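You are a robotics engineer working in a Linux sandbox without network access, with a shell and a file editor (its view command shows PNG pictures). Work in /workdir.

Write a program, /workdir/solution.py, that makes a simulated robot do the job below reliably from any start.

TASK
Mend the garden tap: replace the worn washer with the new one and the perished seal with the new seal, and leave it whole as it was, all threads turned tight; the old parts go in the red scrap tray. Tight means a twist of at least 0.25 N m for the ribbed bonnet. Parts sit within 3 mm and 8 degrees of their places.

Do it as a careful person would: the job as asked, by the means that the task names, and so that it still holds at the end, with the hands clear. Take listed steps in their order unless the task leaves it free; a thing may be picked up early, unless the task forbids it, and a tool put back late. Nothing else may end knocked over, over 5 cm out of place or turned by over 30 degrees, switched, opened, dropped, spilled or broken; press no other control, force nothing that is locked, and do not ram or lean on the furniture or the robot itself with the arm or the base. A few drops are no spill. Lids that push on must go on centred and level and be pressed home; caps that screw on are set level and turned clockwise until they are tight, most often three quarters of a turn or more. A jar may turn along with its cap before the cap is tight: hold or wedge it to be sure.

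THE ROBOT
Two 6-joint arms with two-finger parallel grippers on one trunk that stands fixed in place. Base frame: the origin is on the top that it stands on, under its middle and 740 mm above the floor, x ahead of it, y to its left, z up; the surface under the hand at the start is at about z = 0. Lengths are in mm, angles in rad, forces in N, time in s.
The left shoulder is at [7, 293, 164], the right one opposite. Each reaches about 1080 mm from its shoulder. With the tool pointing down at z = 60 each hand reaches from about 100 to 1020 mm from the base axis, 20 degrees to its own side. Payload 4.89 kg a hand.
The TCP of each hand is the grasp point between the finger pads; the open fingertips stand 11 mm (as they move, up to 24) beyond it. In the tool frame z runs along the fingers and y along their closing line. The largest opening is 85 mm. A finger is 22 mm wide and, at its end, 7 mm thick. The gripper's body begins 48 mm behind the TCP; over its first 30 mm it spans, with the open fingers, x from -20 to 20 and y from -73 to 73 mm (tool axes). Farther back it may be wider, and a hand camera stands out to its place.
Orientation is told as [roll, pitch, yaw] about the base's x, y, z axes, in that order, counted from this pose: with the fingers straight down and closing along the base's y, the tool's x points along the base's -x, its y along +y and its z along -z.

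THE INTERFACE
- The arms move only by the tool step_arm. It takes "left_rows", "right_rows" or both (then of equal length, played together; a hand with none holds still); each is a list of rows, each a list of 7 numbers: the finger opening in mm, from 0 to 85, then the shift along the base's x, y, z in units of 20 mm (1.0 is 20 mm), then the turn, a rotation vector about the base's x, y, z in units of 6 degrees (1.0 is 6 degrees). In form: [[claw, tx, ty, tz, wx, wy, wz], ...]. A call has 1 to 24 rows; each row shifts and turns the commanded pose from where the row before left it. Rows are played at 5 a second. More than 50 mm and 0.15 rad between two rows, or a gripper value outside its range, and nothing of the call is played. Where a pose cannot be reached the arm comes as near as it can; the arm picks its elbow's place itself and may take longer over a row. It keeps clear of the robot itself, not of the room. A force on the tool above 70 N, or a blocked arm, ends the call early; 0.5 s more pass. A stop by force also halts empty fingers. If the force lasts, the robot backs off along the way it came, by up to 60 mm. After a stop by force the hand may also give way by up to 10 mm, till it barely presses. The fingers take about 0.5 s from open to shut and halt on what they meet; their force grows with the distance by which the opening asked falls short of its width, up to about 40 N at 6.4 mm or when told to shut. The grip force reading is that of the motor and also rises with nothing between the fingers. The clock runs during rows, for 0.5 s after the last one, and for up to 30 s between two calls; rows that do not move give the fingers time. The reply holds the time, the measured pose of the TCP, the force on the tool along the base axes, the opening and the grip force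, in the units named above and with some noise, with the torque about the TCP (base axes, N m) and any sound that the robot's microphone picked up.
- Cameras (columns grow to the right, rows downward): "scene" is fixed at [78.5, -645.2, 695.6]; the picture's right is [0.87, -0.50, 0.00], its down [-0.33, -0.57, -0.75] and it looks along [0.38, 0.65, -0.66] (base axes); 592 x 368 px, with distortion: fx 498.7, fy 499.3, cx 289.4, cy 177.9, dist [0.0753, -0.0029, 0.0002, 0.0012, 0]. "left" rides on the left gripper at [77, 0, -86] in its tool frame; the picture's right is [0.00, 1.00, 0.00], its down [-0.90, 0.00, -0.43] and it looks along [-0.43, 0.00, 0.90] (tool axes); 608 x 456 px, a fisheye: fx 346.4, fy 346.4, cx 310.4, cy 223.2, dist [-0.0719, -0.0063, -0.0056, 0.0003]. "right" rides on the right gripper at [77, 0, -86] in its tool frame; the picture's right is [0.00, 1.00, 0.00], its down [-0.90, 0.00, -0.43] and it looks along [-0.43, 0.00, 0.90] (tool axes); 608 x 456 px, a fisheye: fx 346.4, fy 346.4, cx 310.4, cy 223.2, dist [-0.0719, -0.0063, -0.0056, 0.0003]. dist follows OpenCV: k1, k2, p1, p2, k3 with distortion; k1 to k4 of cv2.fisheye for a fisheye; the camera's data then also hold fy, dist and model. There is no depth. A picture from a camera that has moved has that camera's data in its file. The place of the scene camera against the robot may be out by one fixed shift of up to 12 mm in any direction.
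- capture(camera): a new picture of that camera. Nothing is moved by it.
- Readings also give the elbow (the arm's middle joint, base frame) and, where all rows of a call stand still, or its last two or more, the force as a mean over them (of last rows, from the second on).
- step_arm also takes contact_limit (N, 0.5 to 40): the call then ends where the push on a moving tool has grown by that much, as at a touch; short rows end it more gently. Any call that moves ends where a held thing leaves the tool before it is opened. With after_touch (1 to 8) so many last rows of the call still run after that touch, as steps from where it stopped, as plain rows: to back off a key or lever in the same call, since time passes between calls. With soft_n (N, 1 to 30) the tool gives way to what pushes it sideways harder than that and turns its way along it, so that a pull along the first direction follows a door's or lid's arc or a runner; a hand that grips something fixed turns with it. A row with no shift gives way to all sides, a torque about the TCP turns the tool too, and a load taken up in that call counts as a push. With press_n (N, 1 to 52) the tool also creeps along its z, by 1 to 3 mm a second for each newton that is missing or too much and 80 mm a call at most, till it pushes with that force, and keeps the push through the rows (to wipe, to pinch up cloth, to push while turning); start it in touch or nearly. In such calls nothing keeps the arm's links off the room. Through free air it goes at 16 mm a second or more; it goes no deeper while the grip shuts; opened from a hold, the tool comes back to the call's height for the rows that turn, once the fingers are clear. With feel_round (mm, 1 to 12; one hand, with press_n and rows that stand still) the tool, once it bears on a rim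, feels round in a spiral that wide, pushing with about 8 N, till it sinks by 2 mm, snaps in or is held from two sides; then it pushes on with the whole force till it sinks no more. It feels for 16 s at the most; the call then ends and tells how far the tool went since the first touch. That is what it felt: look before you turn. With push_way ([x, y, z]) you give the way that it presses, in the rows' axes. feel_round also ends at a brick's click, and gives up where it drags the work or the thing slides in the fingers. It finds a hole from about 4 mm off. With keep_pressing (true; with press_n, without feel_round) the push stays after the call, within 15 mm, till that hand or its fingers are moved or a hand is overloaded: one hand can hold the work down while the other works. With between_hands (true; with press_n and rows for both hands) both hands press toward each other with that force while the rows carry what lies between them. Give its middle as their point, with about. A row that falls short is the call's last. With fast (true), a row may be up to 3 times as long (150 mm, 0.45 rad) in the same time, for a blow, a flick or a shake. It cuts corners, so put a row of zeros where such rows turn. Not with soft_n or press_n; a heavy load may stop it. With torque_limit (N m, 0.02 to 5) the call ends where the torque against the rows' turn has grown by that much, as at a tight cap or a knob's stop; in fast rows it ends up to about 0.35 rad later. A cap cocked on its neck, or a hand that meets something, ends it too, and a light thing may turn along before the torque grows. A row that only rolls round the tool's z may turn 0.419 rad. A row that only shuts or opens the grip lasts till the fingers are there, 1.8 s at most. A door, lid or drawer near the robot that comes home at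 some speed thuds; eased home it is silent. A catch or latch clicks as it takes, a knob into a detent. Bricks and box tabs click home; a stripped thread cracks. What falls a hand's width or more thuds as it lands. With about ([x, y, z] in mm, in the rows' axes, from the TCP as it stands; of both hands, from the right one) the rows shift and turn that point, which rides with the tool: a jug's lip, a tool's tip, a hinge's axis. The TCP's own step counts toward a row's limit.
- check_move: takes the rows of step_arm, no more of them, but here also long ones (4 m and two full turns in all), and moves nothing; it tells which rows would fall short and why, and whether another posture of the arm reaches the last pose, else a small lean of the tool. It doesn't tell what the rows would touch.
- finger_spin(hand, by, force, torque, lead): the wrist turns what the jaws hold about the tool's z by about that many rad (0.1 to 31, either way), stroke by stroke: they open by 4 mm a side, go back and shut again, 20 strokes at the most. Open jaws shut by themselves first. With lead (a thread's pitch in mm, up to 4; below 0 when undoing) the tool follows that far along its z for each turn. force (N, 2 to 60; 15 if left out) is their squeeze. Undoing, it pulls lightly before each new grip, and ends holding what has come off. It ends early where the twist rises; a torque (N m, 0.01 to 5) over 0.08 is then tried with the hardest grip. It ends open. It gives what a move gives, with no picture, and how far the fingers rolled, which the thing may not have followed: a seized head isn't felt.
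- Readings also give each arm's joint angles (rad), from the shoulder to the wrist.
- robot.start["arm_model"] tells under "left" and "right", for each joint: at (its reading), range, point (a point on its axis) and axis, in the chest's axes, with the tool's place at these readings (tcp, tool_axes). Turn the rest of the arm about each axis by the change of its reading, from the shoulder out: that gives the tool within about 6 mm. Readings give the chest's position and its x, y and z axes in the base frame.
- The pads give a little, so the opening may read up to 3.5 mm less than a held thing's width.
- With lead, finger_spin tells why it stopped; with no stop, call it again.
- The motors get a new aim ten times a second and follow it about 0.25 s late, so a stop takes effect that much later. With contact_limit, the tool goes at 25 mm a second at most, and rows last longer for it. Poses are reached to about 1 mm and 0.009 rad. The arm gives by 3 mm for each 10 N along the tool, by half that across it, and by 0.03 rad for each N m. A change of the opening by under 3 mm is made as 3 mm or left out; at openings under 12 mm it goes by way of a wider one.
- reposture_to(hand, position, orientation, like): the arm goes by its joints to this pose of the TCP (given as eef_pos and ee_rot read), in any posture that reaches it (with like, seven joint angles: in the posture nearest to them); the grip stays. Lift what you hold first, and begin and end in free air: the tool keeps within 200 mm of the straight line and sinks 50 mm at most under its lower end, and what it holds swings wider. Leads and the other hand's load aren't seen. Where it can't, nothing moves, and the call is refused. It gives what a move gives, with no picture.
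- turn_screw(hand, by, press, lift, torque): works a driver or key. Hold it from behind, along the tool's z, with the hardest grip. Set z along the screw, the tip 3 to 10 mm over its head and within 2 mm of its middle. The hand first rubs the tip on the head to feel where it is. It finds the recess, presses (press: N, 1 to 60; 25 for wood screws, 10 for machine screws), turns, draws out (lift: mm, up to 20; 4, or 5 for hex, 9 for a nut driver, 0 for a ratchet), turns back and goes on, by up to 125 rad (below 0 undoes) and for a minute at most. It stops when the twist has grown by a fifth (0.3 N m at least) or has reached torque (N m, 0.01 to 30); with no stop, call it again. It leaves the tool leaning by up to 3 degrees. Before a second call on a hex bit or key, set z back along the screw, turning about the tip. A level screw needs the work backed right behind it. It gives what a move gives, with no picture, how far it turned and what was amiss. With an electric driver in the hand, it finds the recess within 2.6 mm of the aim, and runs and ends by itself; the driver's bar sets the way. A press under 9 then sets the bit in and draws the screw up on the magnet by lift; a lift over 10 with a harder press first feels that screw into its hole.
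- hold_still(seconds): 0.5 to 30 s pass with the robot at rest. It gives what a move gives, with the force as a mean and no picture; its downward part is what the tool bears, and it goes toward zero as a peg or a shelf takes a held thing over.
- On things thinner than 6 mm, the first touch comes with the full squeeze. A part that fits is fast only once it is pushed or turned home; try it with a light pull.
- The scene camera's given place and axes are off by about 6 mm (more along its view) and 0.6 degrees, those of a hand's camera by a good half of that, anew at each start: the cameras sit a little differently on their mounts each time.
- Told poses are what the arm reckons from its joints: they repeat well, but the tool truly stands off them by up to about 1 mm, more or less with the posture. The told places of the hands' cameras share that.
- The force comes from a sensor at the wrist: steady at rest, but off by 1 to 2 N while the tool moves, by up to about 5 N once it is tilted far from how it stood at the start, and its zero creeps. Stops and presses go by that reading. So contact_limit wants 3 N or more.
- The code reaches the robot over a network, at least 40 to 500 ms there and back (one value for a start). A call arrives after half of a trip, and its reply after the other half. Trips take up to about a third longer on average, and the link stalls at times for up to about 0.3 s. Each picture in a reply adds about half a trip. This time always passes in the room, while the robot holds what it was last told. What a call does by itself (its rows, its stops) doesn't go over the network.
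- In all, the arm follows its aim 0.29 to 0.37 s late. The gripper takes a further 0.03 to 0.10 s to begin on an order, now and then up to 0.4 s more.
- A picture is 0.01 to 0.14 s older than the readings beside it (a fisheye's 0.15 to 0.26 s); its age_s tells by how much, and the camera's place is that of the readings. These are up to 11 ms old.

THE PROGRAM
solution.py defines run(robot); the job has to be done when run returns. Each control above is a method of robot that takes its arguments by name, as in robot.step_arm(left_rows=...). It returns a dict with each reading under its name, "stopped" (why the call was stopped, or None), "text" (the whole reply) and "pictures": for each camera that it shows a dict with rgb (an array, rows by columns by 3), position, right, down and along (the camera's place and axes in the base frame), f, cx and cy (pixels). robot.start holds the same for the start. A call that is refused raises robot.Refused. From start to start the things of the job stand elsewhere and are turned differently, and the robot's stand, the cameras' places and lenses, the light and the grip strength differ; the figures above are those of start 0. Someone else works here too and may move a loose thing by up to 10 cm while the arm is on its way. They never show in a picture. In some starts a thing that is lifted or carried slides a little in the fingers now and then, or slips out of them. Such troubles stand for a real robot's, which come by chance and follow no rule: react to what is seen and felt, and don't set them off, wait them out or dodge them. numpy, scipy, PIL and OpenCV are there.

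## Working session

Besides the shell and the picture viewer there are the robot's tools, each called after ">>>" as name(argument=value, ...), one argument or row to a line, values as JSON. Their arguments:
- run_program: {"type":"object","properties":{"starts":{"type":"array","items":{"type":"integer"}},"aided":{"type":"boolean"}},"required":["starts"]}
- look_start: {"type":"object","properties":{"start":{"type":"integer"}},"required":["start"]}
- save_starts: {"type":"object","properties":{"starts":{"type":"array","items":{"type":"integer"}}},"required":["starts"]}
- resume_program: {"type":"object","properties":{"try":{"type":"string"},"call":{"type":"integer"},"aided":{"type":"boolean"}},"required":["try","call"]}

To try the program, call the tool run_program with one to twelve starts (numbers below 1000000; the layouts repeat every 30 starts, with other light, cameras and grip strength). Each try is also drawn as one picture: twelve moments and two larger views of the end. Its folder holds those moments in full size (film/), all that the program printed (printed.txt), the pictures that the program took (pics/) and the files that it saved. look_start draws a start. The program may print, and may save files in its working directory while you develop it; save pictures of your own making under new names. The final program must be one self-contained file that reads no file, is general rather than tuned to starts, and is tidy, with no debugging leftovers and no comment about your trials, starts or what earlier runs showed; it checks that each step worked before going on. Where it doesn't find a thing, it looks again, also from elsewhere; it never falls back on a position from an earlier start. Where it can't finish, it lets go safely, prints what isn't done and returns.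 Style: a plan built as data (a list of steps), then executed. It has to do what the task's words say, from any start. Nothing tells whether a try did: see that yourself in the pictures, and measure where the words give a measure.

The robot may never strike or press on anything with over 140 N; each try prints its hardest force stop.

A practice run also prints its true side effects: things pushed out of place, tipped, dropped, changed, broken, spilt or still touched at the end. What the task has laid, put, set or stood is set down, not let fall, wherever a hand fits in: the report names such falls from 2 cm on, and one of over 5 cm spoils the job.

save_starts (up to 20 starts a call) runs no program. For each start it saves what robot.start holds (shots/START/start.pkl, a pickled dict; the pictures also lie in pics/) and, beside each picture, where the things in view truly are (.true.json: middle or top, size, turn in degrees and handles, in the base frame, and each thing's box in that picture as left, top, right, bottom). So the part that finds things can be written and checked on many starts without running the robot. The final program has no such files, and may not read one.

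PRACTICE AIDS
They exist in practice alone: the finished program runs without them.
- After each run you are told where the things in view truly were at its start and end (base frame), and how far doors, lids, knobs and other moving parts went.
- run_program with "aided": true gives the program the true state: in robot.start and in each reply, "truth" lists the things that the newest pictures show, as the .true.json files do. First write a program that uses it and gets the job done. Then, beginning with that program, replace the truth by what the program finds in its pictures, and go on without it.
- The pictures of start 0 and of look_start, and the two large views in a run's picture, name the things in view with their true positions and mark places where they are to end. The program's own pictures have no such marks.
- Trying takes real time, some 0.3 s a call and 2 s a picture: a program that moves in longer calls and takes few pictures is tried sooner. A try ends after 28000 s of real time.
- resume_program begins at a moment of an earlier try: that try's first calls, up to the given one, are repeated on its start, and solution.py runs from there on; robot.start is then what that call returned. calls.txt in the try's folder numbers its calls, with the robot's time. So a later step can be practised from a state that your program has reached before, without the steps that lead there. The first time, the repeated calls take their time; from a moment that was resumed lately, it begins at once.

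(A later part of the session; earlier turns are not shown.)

```bash
cd /workdir && sed -n 1,620p solution.py
```

```text
"""Mends the garden tap with the right arm and its camera.

Lengths are in mm, angles in rad, forces in N. The tap is stripped from the top down, the old
washer and seal go to the scrap tray, the new ones go in, and the tap is closed again.
"""
from dataclasses import dataclass, replace
from itertools import chain, product

import cv2
import numpy as np
from scipy import ndimage
from scipy.optimize import least_squares
from scipy.spatial.transform import Rotation

AHEAD, LEFT, UP = np.eye(3)
LEVEL = (AHEAD, LEFT)


class Trouble(Exception):
    """A step did not work."""


# ------------------------------------------------------------------------------------ geometry

def unit(angle):
    return np.array([np.cos(angle), np.sin(angle), 0.0])


def bearing(vector):
    return np.arctan2(vector[1], vector[0])


def at(point, z):
    return np.array([point[0], point[1], z], float)


def apart(first, second):
    """The distance between two points as seen from above."""
    return np.hypot(first[0] - second[0], first[1] - second[1])


def wrap(angle, period=2 * np.pi):
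    return (angle + period / 2) % period - period / 2


def leaning(lean):
    """The rotation about a level axis that a two-number lean stands for."""
    return Rotation.from_rotvec([lean[0], lean[1], 0.0])


def lean_of(axis):
    """The lean that takes the upright to this axis."""
    side = np.cross(UP, axis)[:2]
    size = np.linalg.norm(side)
    return side * np.arctan2(size, axis[2]) / size if size > 1e-9 else np.array([np.pi * (axis[2] < 0), 0.0])


def tilt_of(axis):
    return np.linalg.norm(lean_of(axis))


def tipped(towards, angle):
    """The upright, tipped by an angle towards a level direction."""
    return UP * np.cos(angle) + towards * np.sin(angle)


def pose(point, yaw, axis=UP):
    """A hand pose: x, y, z, the roll about the fingers, and the lean of the wrist over them."""
    return np.array([*point, yaw, *lean_of(axis)], float)


def turn_of(where):
    return leaning(where[4:]) * Rotation.from_rotvec(UP * where[3])


def pose_from(point, turn, near_yaw):
    axis = turn.apply(UP)
    yaw = (leaning(lean_of(axis)).inv() * turn).as_rotvec()[2]
    return pose(point, near_yaw + wrap(yaw - near_yaw), axis)


def shifted(where, shift, roll=0.0):
    return where + np.array([*shift, roll, 0.0, 0.0])


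def at_height(where, z):
    return shifted(where, UP * (z - where[2]))


def line(start, goal, step=45.0, swing=0.14):
    """Poses from start to goal, at most step mm and swing rad apart."""
    span = goal - start
    turn = max(100 * (turn_of(where + span / 100) * turn_of(where).inv()).magnitude()
               for where in (start, start + span / 2, goal))
    count = int(np.ceil(max(np.linalg.norm(span[:3]) / step, turn / swing, 1) - 1e-6))
    return [start + span * k / count for k in range(1, count + 1)]


def block(origin, way, ends, half_width, heights):
    """Points on the edges of a box that runs along a level direction."""
    return np.array([at(origin + along * unit(way) + across * unit(way + np.pi / 2), z) for z in heights
                     for along in np.linspace(*ends, 7) for across in np.linspace(-half_width, half_width, 3)])


def within(points, middle, way, reach):
    """Whether all the points are inside a level rectangle, given by its middle, direction and half sides."""
    return np.all(np.abs((points - middle) @ np.transpose([unit(way), unit(way + np.pi / 2)])) < reach)


def fingertip(opening):
    """How far the fingertips stand beyond the TCP."""
    return np.interp(opening, [8, 20, 38, 45, 60, 85], [24.6, 24.1, 22.8, 21.7, 19.0, 11.0])


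# ---------------------------------------------------------------------------------------- arm

class Hand:
    """One arm: keeps its commanded pose (aim) and turns poses into rows."""

    def __init__(self, robot, side):
        self.robot, self.side = robot, side
        self.aim = np.zeros(6)
        self.read(robot.start, trust=1.0)
        self.opening = min(85.0, self.width)

    def read(self, reply, trust):
        """Takes in a reply; trust is how far the aim is drawn to the measured pose."""
        self.stopped, self.text = reply["stopped"], reply["text"]
        self.width = reply[f"{self.side}_width"]
        self.force = np.array(reply[f"{self.side}_wrist_force"])
        self.torque = np.array(reply[f"{self.side}_torque"])
        self.point = np.array(reply[f"{self.side}_eef_pos"])
        self.turn = Rotation.from_euler("xyz", reply[f"{self.side}_ee_rot"])
        self.pose = pose_from(self.point, self.turn, self.aim[3])
        self.aim = self.aim + trust * (self.pose - self.aim)

    def rows(self, poses):
        rows, last = [], self.aim
        for where in poses:
            turn = (turn_of(where) * turn_of(last).inv()).as_rotvec() / np.radians(6)
            rows.append([float(v) for v in (self.opening, *(where[:3] - last[:3]) / 20, *turn)])
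            last = where
        return {f"{self.side}_rows": rows}

    def play(self, poses, free=False, **options):
        """Runs a row for each pose and tells whether it got to the last; free: it ends touching nothing."""
        heard = ""
        for first in range(0, len(poses), 24):
            part, yaw = poses[first:first + 24], self.aim[3]
            reply = self.robot.step_arm(**self.rows(part), **options)
            short = bool(reply["stopped"]) or "out of reach" in reply["text"]
            self.aim = np.array(part[-1], float)
            if short:
                self.aim[3] = (yaw + self.aim[3]) / 2
            self.read(reply, trust=1.0 if short else 0.5 if free else 0.0)
            self.text = heard = heard + self.text
            if short:
                return False
        return True

    def move(self, goal, step=45.0, swing=0.14, rest=0, **options):
        return self.play(line(self.aim, goal, step, swing) + [goal] * rest, **options)

    def lift(self, height, step=45.0, **options):
        return self.move(shifted(self.aim, UP * height), step, **options)

    def roll(self, angle, rise=0.0, swing=0.39, **options):
        return self.move(shifted(self.aim, UP * rise, angle), swing=swing, **options)

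    def touches(self, goal, step=2.0, limit=3.0):
        """Moves gently towards a pose and tells whether it met something."""
        self.move(goal, step, contact_limit=limit)
        return bool(self.stopped)

    def grip(self, opening, rows=2):
        self.opening = opening
        self.play([self.aim] * rows)

    def reaches(self, *waypoints):
        poses = [self.aim]
        for goal in waypoints:
            poses += line(poses[-1], goal, step=400.0, swing=1.0)
        return "fall short" not in self.robot.check_move(**self.rows(poses[1:]))["text"]

    def fingers(self):
        """The corners of both fingers, which hide what lies behind them."""
        inner, tip = self.width / 2, fingertip(self.width)
        corners = np.array(list(product((-11.5, 11.5), (inner - 0.5, inner + 9), (-tip - 0.5, 30))))
        return [self.point + self.turn.apply(corners * [1, side, 1]) for side in (1, -1)]

    def picture(self):
        return self.robot.capture(camera=self.side)["pictures"][self.side]


# ------------------------------------------------------------------------------------- vision

ROUND = np.array([unit(angle) for angle in np.arange(12) * np.pi / 6])


class View:
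    """One picture of the hand's camera, balanced so that the bench is neutral grey.

    fingers, woods and reds are point sets whose convex hulls hold the fingers, the wooden things and the tray."""

    def __init__(self, picture, mount, fingers, woods, reds):
        self.picture, self.fingers, self.woods, self.reds = picture, fingers, woods, reds
        self.lens = (np.array([picture["f"], picture["fy"]]), np.array([picture["cx"], picture["cy"]]))
        self.remount(mount)
        raw = cv2.GaussianBlur(picture["rgb"].astype(np.float32), (0, 0), 0.7)
        top, low = raw.max(axis=2), raw.min(axis=2)
        plain = (top > 0.5 * np.percentile(top, 80)) & (top - low < 0.3 * top) & (top < 250)
        plain[:len(plain) // 8] = plain[-len(plain) // 3:] = False
        self.rgb = raw / np.median(raw[plain] if plain.any() else raw.reshape(-1, 3), axis=0)
        self.light = self.rgb.max(axis=2)
        self.scale = self.light + 0.15
        red, green, blue = np.moveaxis(self.rgb, 2, 0)
        self.redness = (red - green - 0.8 * np.maximum(green - blue, 0)) / self.scale
        self.masks = {}

    def remount(self, mount):
        """Applies a correction of the camera's mount: a shift and a turn in its own axes."""
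        told = np.array([self.picture[key] for key in ("right", "down", "along")], float).T
        self.origin = np.array(self.picture["position"]) + told @ mount[:3]
        self.axes = told @ Rotation.from_rotvec(mount[3:]).as_matrix()

    def bend(self, angle):
        return angle * np.polyval([*self.picture["dist"][::-1], 1.0], angle * angle)

    def project(self, points):
        local = (np.asarray(points, float) - self.origin) @ self.axes
        side = np.maximum(np.hypot(local[..., 0], local[..., 1]), 1e-9)
        angle = np.arctan2(side, local[..., 2])
        bent = np.where(angle < 1.2, self.bend(angle), angle)
        return local[..., :2] * (bent / side)[..., None] * self.lens[0] + self.lens[1]

    def on_level(self, pixels, z):
        """The points at height z that these pixels show."""
        flat = (np.asarray(pixels, float) - self.lens[1]) / self.lens[0]
        bent = np.maximum(np.linalg.norm(flat, axis=-1, keepdims=True), 1e-9)
        angles = np.linspace(0, 1.2, 400)
        angle = np.interp(bent, self.bend(angles), angles)
        rays = np.concatenate([flat / bent * np.sin(angle), np.cos(angle)], axis=-1) @ self.axes.T
        return self.origin + rays * (z - self.origin[2]) / np.minimum(rays[..., 2:], -1e-3)

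    def read(self, image, points):
        pixels = self.project(points)
        return ndimage.map_coordinates(np.float32(image), [pixels[..., 1], pixels[..., 0]], order=0)

    def shows(self, colour, points):
        """Which of the points fall on this colour."""
        return self.read(self.mask(colour), points) > 0

    def shows_bore(self, middle):
        """Whether a level face is much darker at its middle than further out."""
        inner, outer = (np.median(self.read(self.light, middle + radius * ROUND)) for radius in (2, 12))
        return inner < 0.6 * outer

    def covered(self, pieces):
        return draw(self, pieces, (0, 0, *self.light.shape[::-1])) > 0

    def blobs(self, colour, but=()):
        """The outlines of this colour's patches, without what these pieces cover."""
        mask = self.mask(colour) & ~grow(self.covered(but), 2)
        joined = cv2.morphologyEx(np.uint8(mask), cv2.MORPH_CLOSE, np.ones((3, 3)))
        outlines = cv2.findContours(joined, cv2.RETR_EXTERNAL, cv2.CHAIN_APPROX_NONE)[0]
        return [outline[:, 0] for outline in outlines if len(outline) > 16]

    def mask(self, colour):
        if colour not in self.masks:
            self.masks[colour] = self.classify(colour)
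        return self.masks[colour]

    def classify(self, colour):
        """The pixels that are red, blue, green, dark, warm, brass, dull or bare."""
        red, green, blue = np.moveaxis(self.rgb, 2, 0)
        if colour == "red":
            return self.redness > 0.17
        if colour == "blue":
            return (blue - green) / self.scale > 0.13
        if colour == "green":
            return ((green - red) / self.scale > 0.06) & (green > blue)
        if colour == "dark":
            return self.light < 0.4
        if colour == "bare":
            return self.bare()
        return {"warm": self.warm, "brass": self.brass, "dull": self.dull}[colour](red, green, blue)

    def warm(self, red, green, blue):
        """Wood or brass."""
        around = cv2.medianBlur(np.uint8(np.clip(self.light * 100, 0, 255)), 61) / 100
        glare = (self.light > 1.2 * np.maximum(around, 0.8)) & (red > 1.02 * blue)
        yellow = (red + green) / 2 - blue > 0.2 * self.scale
        return (ndimage.binary_fill_holes(yellow) & (self.light > 1.0) | yellow | glare) & (self.redness < 0.17)

    def brass(self, red, green, blue):
        """Whatever is warm; in front of wood, only what is of a deeper colour than that, or shines."""
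        brass, depth = self.mask("warm").copy(), (red - blue) / (red + 0.05)
        for wood in (grow(self.covered([piece]), 3) & brass for piece in self.woods):
            if wood.any():
                deep = depth > np.percentile(depth[wood], 35) + 0.12
                shine = grow(deep, 5) & (green > 1.35 * np.percentile(green[wood & ~deep], 80))
                brass &= ~wood | (cv2.morphologyEx(np.uint8(deep | shine), cv2.MORPH_CLOSE, np.ones((5, 5))) > 0)
        return brass

    def dull(self, red, green, blue):
        """The grey-brown of perished rubber."""
        warmth = (red - blue) / (self.light + 0.1)
        around = cv2.medianBlur(np.uint8(np.clip(warmth * 200 + 50, 0, 255)), 25) / 200 - 0.25
        thin = (np.abs(warmth - around) > 0.06) & (ndimage.gaussian_gradient_magnitude(warmth, 1.0) < 0.035)
        dull = (warmth > 0.08) & (warmth < 0.29) & (red > green) & (self.light > 0.25)
        dull = dull & thin | ndimage.binary_opening(dull, np.ones((4, 4)))
        on_red = (cv2.medianBlur(np.uint8(self.mask("red")), 41) > 0) & ndimage.binary_fill_holes(self.mask("red"))
        return np.where(on_red, (self.redness < 0.33) & (red > green), dull)

    def bare(self):
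        """Wide stretches without colour or edges: the bench itself."""
        plain = self.light - self.rgb.min(axis=2) < 0.2 * self.scale
        edges = ndimage.gaussian_gradient_magnitude(np.log(self.scale), 1.2) > 0.022
        regions, _ = ndimage.label(~grow(edges | ~plain | (self.light < 0.22), 5))
        sizes = np.bincount(regions.ravel())
        return grow((sizes > 0.04 * regions.size)[regions] & (regions > 0), 6)


class Lathe:
    """A turned part, given by its outline: (radius, height over its foot); rests: the tilts it can lie at."""

    give = 2.2

    def __init__(self, colour, outline, rests=(0.0,)):
        self.colour, self.outline, self.rests = colour, np.array(outline, float), rests
        self.radius, self.height = self.outline.max(axis=0)

    def rise(self, tilt):
        """The height of the foot over what the part rests on."""
        return max(*self.outline @ [np.sin(tilt), -np.cos(tilt)], 0.0)

    def guesses(self, views, spot, floor):
        """Feet and axes of the ways in which the part may rest at a spot."""
        for tilt in self.rests:
            for way in np.arange(12 if 0.1 < tilt < 3.0 else 1) * np.pi / 6:
                axis = tipped(unit(way), tilt)
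                yield at(spot - self.height / 2 * axis, floor + self.rise(tilt)), axis

    def pieces(self, foot, axis, eye):
        """Point sets whose convex hulls make up the part."""
        rim = leaning(lean_of(axis)).apply([unit(a) for a in np.arange(32) * np.pi / 16])
        circles = foot + self.outline[:, None, :1] * rim + self.outline[:, None, 1:] * axis
        return np.concatenate([circles[:-1], circles[1:]], axis=1)


class Ring:
    """A round seal; its foot is its centre."""

    middle, cord, radius, height, give, rests = 16.8, 2.2, 19.0, 0.0, 4.2, (0.0,)

    def __init__(self, colour):
        self.colour = colour

    def rise(self, tilt):
        return self.cord + self.middle * np.sin(tilt)

    def guesses(self, views, spot, floor):
        """For the ring flat, leaning or on edge, the centres near a spot that put most of its cord on its colour."""
        lowest = max(floor / 2 + 2, floor - 20)
        centres = at(spot, lowest) + np.mgrid[-36:37:2, -36:37:2, 0:19:4.5].reshape(3, -1).T
        for axis in [UP, *(tipped(way, tilt) for way in ROUND[::2] for tilt in (0.45, 1.0)), *ROUND[:6]]:
            spokes = leaning(lean_of(axis)).apply(ROUND)
            hits = sum(weight * view.shows(self.colour, centres[:, None] + radius * spokes).sum(axis=1)
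                       for view in views for radius, weight in [(11.0, -0.5), (self.middle, 1.0), (23.0, -0.5)])
            yield centres[np.argmax(hits)], axis

    def pieces(self, foot, axis, eye):
        cord = foot + self.middle * leaning(lean_of(axis)).apply([unit(a) for a in np.arange(25) * np.pi / 12])
        sight = (eye - foot) / np.linalg.norm(eye - foot)
        disc = self.cord * leaning(lean_of(sight)).apply(ROUND)
        circles = cord[:, None] + disc
        return np.concatenate([circles[:-1], circles[1:]], axis=1)


def draw(view, pieces, box):
    """How much of each pixel in the box the pieces cover."""
    left, top, right, bottom = box
    fine = np.zeros((3 * (bottom - top), 3 * (right - left)), np.uint8)
    for piece in pieces:
        corners = ((view.project(piece) - [left, top]) * 3 + 1) * 16
        cv2.fillConvexPoly(fine, cv2.convexHull(np.int32(np.round(corners))), 255, shift=4)
    return cv2.resize(fine, (right - left, bottom - top), interpolation=cv2.INTER_AREA) / np.float32(255)


def thickest(outline):
    """The pixel that lies deepest inside an outline."""
    inside = cv2.fillPoly(np.zeros(outline.max(axis=0)[::-1] + 2, np.uint8), [outline], 1)
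    depth = ndimage.distance_transform_edt(inside)
    return np.unravel_index(np.argmax(depth), depth.shape)[::-1]


def grow(mask, pixels):
    return cv2.dilate(np.uint8(mask), cv2.getStructuringElement(cv2.MORPH_ELLIPSE, (2 * pixels + 1,) * 2)) > 0


class Window:
    """The piece of a view round a shape: its pixels of the shape's colour, and those that tell anything."""

    def __init__(self, view, shape, foot, axis, hidden, margin):
        self.view, self.shape = view, shape
        pixels = view.project(shape.pieces(foot, axis, view.origin)).reshape(-1, 2)
        low = np.maximum(pixels.min(axis=0) - margin, 0).astype(int)
        high = np.minimum(pixels.max(axis=0) + margin, view.light.shape[::-1]).astype(int)
        self.box, self.usable = (*low, *high), bool(np.all(high - low >= 2 * margin))
        if self.usable:
            inside = np.s_[low[1]:high[1], low[0]:high[0]]
            behind = draw(view, hidden, self.box) > 0
            unknown = grow(view.mask("dark")[inside], 1) | behind | (draw(view, view.fingers, self.box) > 0)
            self.colour = view.mask(shape.colour)[inside]
            if shape.colour == "brass":
                self.colour = self.colour & ~behind
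                unknown |= view.mask("red")[inside] & grow(self.colour, 2)
            if shape.colour == "red":
                tray = grow(draw(view, view.reds, self.box) > 0, 3)
                self.colour, unknown = self.colour & ~tray, unknown | tray
            self.known = self.colour | ~unknown

    def cover(self, foot, axis):
        return draw(self.view, self.shape.pieces(foot, axis, self.view.origin), self.box)

    def terms(self, here, nudged, blur):
        """Blurred images: the change with each nudge, the change with a swelling, and the misfit."""
        cover = self.cover(*here)
        foreign = self.colour & ~grow(cover > 0.5, int(3 * blur + 2))
        weight = self.known & ~grow(foreign, int(3 * blur + 3))
        images = [self.cover(*ahead) - self.cover(*back) for ahead, back in nudged]
        images += [cv2.dilate(cover, cv2.getStructuringElement(cv2.MORPH_ELLIPSE, (3, 3))) - cover, self.colour - cover]
        return np.array([cv2.GaussianBlur(image * weight, (0, 0), blur).ravel() for image in images], float)

    def tally(self, foot, axis):
        inside = self.cover(foot, axis) > 0.5
        band = grow(inside, 7) & ~grow(inside, 3) & self.known
        shown = inside & self.known
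        either = shown | grow(inside, 7) & self.colour
        counted = (inside, shown, shown & grow(self.colour, 1), band, band & ~self.colour, shown & self.colour, either)
        return np.array([np.sum(pixels) for pixels in counted])


class Fit:
    """The pose in which a shape covers the pixels of its colour best, in one view or several.

    The shape may move along `shifts` and turn about `tilts`; `hidden` are pieces that may cover it.
    seen: the share of it that can show; score: the share of that which has its colour;
    alone: the share of its surroundings which has not; overlap: how far shape and colour coincide."""

    def __init__(self, views, shape, foot, axis=UP, shifts=LEVEL, tilts=(), hidden=(), blurs=(3.0, 1.2)):
        self.views, self.shape, self.shifts, self.tilts = views, shape, shifts, tilts
        self.foot, self.axis = np.array(foot, float), np.array(axis, float)
        windows = [Window(view, shape, self.foot, self.axis, hidden, 9 + 4 * blurs[0]) for view in views]
        windows = [window for window in windows if window.usable]
        if windows and len(shifts) + len(tilts):
            for blur in blurs:
                self.descend(windows, blur)
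        tallies = [window.tally(self.foot, self.axis) for window in windows]
        inside, shown, coloured, band, clear, both, either = sum(tallies, np.zeros(7))
        self.seen, self.alone, self.overlap = shown / max(inside, 1), clear / max(band, 1), both / max(either, 1)
        self.score = coloured / shown if self.seen > 0.4 / max(len(views), 2) else 0.0

    def moved(self, step):
        """Foot and axis after a step, all of whose numbers are in mm."""
        half = self.shape.height / 2
        turn = sum((s * t for s, t in zip(step[len(self.shifts):], self.tilts)), np.zeros(3))
        axis = Rotation.from_rotvec(turn / max(half, self.shape.radius)).apply(self.axis)
        return self.foot + half * (self.axis - axis) + sum(s * d for s, d in zip(step, self.shifts)), axis

    def descend(self, windows, blur):
        """Gauss-Newton steps; one more unknown takes up the swelling of blurred colour."""
        count = len(self.shifts) + len(self.tilts)
        pixel = np.linalg.norm(self.foot - self.views[0].origin) / self.views[0].lens[0][0]
        for _ in range(12):
            nudged = [(self.moved(nudge), self.moved(-nudge)) for nudge in np.eye(count) * pixel / 2]
            terms = np.hstack([window.terms((self.foot, self.axis), nudged, blur) for window in windows])
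            normal = terms[:-1] @ terms[:-1].T
            damping = 3e-4 * np.trace(normal) / count + 0.02
            step = np.linalg.solve(normal + damping * np.eye(count + 1), terms[:-1] @ terms[-1])[:count]
            step *= min(1.0, 3 * blur / max(np.abs(step).max(), 1e-9))
            self.foot, self.axis = self.moved(step * pixel)
            if np.abs(step).max() < 0.04 * blur:
                break

    @property
    def middle(self):
        return self.foot + self.axis * self.shape.height / 2

    @property
    def tilt(self):
        return tilt_of(self.axis)

    @property
    def merit(self):
        return self.score * self.alone


def candidates(view, shape, z):
    """Fits of the shape, standing at height z, to each patch of its colour and about its size."""
    fits = []
    for outline in view.blobs(shape.colour):
        foot = at(view.on_level(outline.mean(axis=0), z + shape.height / 3), z)
        model = view.project(shape.pieces(foot, UP, view.origin)).reshape(-1, 2)
        areas = [cv2.contourArea(cv2.convexHull(np.float32(points))) for points in (outline, model)]
        if 0.55 * areas[1] < areas[0] < 1.3 * areas[1] + 1.5 * len(outline) and apart(foot, view.origin) < 500:
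            fit = Fit([view], shape, foot)
            if fit.score > 0.88 and fit.alone > 0.85 and fit.seen > 0.7:
                fits.append(fit)
    return fits


def agreed(fits, within):
    """The place that most views agree on; printed look-alikes shift from view to view."""
    groups = [[other for other in fits if apart(other.foot, fit.foot) < within] for fit in fits]
    best = max(groups, key=lambda group: sum(fit.merit - 0.6 for fit in group), default=[])
    return np.median([fit.foot for fit in best], axis=0) if len(best) >= 2 else None


def board_heading(views, centre, ends, half_width):
    """The direction of a wooden board that runs between two distances from the centre."""
    def outline(margin):
        along = np.linspace(ends[0] - margin, ends[1] + margin, 25)
        across = np.linspace(-half_width - margin, half_width + margin, 12)
        return np.array([*product(along, across[[0, -1]]), *product(along[[0, -1]], across)])

    angles, scores = np.radians(np.arange(-180, 180)), 0.0
    frames = np.array([[unit(a), unit(a + np.pi / 2)] for a in angles])
    for view in views:
        for margin in (-5, -3, -1, 1, 3, 5):
            scores = scores - np.sign(margin) * view.shows("warm", centre + outline(margin) @ frames).mean(axis=1)
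    return angles[np.argmax(ndimage.gaussian_filter1d(scores, 2, mode="wrap"))]


def tray_in(view):
    """The middle of the red tray and the direction of its long side, if all of it shows."""
    for outline in view.blobs("red"):
        rim = np.float32(view.on_level(outline, TRAY_RIM - 3)[:, :2])
        middle, sides, angle = cv2.minAreaRect(rim)
        if np.allclose(sorted(sides), [92, 132], atol=11) and cv2.contourArea(rim) > 0.85 * np.prod(sides):
            return at(middle, TRAY_FLOOR), np.radians(angle + 90 * (sides[0] < sides[1]))
    return None


def calibrate(fits, mount):
    """The camera's mount and the place of a part that was fitted in several views."""
    pixels = [fit.views[0].project(fit.middle) for fit in fits]
    z = fits[0].middle[2]

    def misfit(values):
        errors = [values[:3] / 3.0, values[3:6] / 0.006]
        for fit, pixel in zip(fits, pixels):
            fit.views[0].remount(values[:6])
            errors.append((fit.views[0].project(at(values[6:], z)) - pixel) / 0.4)
        return np.concatenate(errors)

    guess = np.concatenate([mount, np.median([fit.foot[:2] for fit in fits], axis=0)])
    best = least_squares(misfit, guess, x_scale=[1, 1, 1, 0.003, 0.003, 0.003, 1, 1], loss="soft_l1", f_scale=2.0).x
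    misfit(best)
    return best[:6], at(best[6:], 0.0)


# -------------------------------------------------------------------------------------- parts

TRAY_RIM, TRAY_FLOOR = 22.0, 4.0
BOBBIN_PLATE, BOBBIN_SEAT, BOBBIN_TOP = 8.0, 21.0, 22.0
BOARD_ENDS, BOARD_HALF_WIDTH, BOARD_TOP = (-76.0, 132.0), 40.0, 10.0
SEAL_SEAT, NECK_RIM = 90.0, 102.0
LEAD = 2.0 / (2 * np.pi)   # the bonnet's travel for each rad
TIGHT = 0.42               # the twist (N m) that the bonnet is tightened to
FLAT = np.pi / 6           # the angle between two flats of the bobbin
OFF_NECK = 4.2             # how far the old seal is drawn aside as it is tipped on the neck
NIP = 11.8                 # how far from the tap's axis it is then nipped
NECK = Lathe("brass", [(14, NECK_RIM - 4), (14, NECK_RIM), (4.5, NECK_RIM), (4.5, NECK_RIM + 20)])
BODY = Lathe("brass", [(19, 48), (19, 88), (14, 88), (14, NECK_RIM)])
WHEEL = Lathe("blue", [(8, 0), (20.3, 7.5), (20.3, 20), (17.5, 22.5)], (0.0, np.pi / 2, np.pi))
BONNET = Lathe("brass", [(17, 0), (18.3, 3), (18.3, 14), (17.5, 16), (13, 24), (13, 37)], (0.0, np.pi / 2, 1.87, np.pi))
SPINDLE = Lathe("brass", [(9.5, 0), (10, 1), (10, 8), (6.5, 8), (6.5, 43), (6, 43), (6, 60.5)], (0.0, 1.66))
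WASHER = [(9.5, 3), (9.5, 7), (4, 7), (4, 33)], (0.0, 1.78)


@dataclass(eq=False)
class Part:
    """A loose part of the tap: how it is held, and where it is."""

    name: str
    shape: object
    grip: float          # the TCP's height over its foot when it is held upright
    waist: float         # where along its axis it is gripped when it has toppled
    width: float         # the jaws' opening on it
    opening: float       # the jaws' opening round it
    seat: float          # its foot's height in the whole tap
    loose: float         # its foot's height when it merely lies in the tap
    place: str = "tap"   # or "hand", "bench", "tray", "lost"
    twist: float = 0.0   # how far it has been turned since it sat in the tap

    def __post_init__(self):
        self.foot, self.axis = self.seat * UP, UP

    @property
    def toppled(self):
        return isinstance(self.shape, Lathe) and tilt_of(self.axis) > 0.3


def tap_parts():
    parts = [Part("handwheel", WHEEL, 22.7, 18, 40.5, 60, 140.5, 142.0),
             Part("bonnet", BONNET, 24.6, 16, 38.0, 56, 92.4, 99.9),
             Part("spindle", SPINDLE, 55.5, 32, 12.5, 32, 94.5, 94.5),
             Part("worn washer", Lathe("green", *WASHER), 44.5, 24, 7.9, 24, 88.0, 88.0),
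             Part("new washer", Lathe("brass", *WASHER), 44.5, 24, 7.9, 24, 88.0, 88.0, "bench"),
             Part("old seal", Ring("dull"), 26.0, 0, 6.2, 18, SEAL_SEAT, 98.0),
             Part("new seal", Ring("red"), 26.0, 0, 6.2, 18, SEAL_SEAT, 98.0, "bench")]
    return {part.name: part for part in parts}


# -------------------------------------------------------------------------------------- bench

CELL = 4.0
GRID = np.moveaxis(np.mgrid[0:680:CELL, -560:480:CELL, 0:1][..., 0], 0, -1)
VANTAGES = [((330, -190), 0.0), ((190, -170), 0.0), ((200, 130), 0.0), ((330, 110), 0.0)]
```

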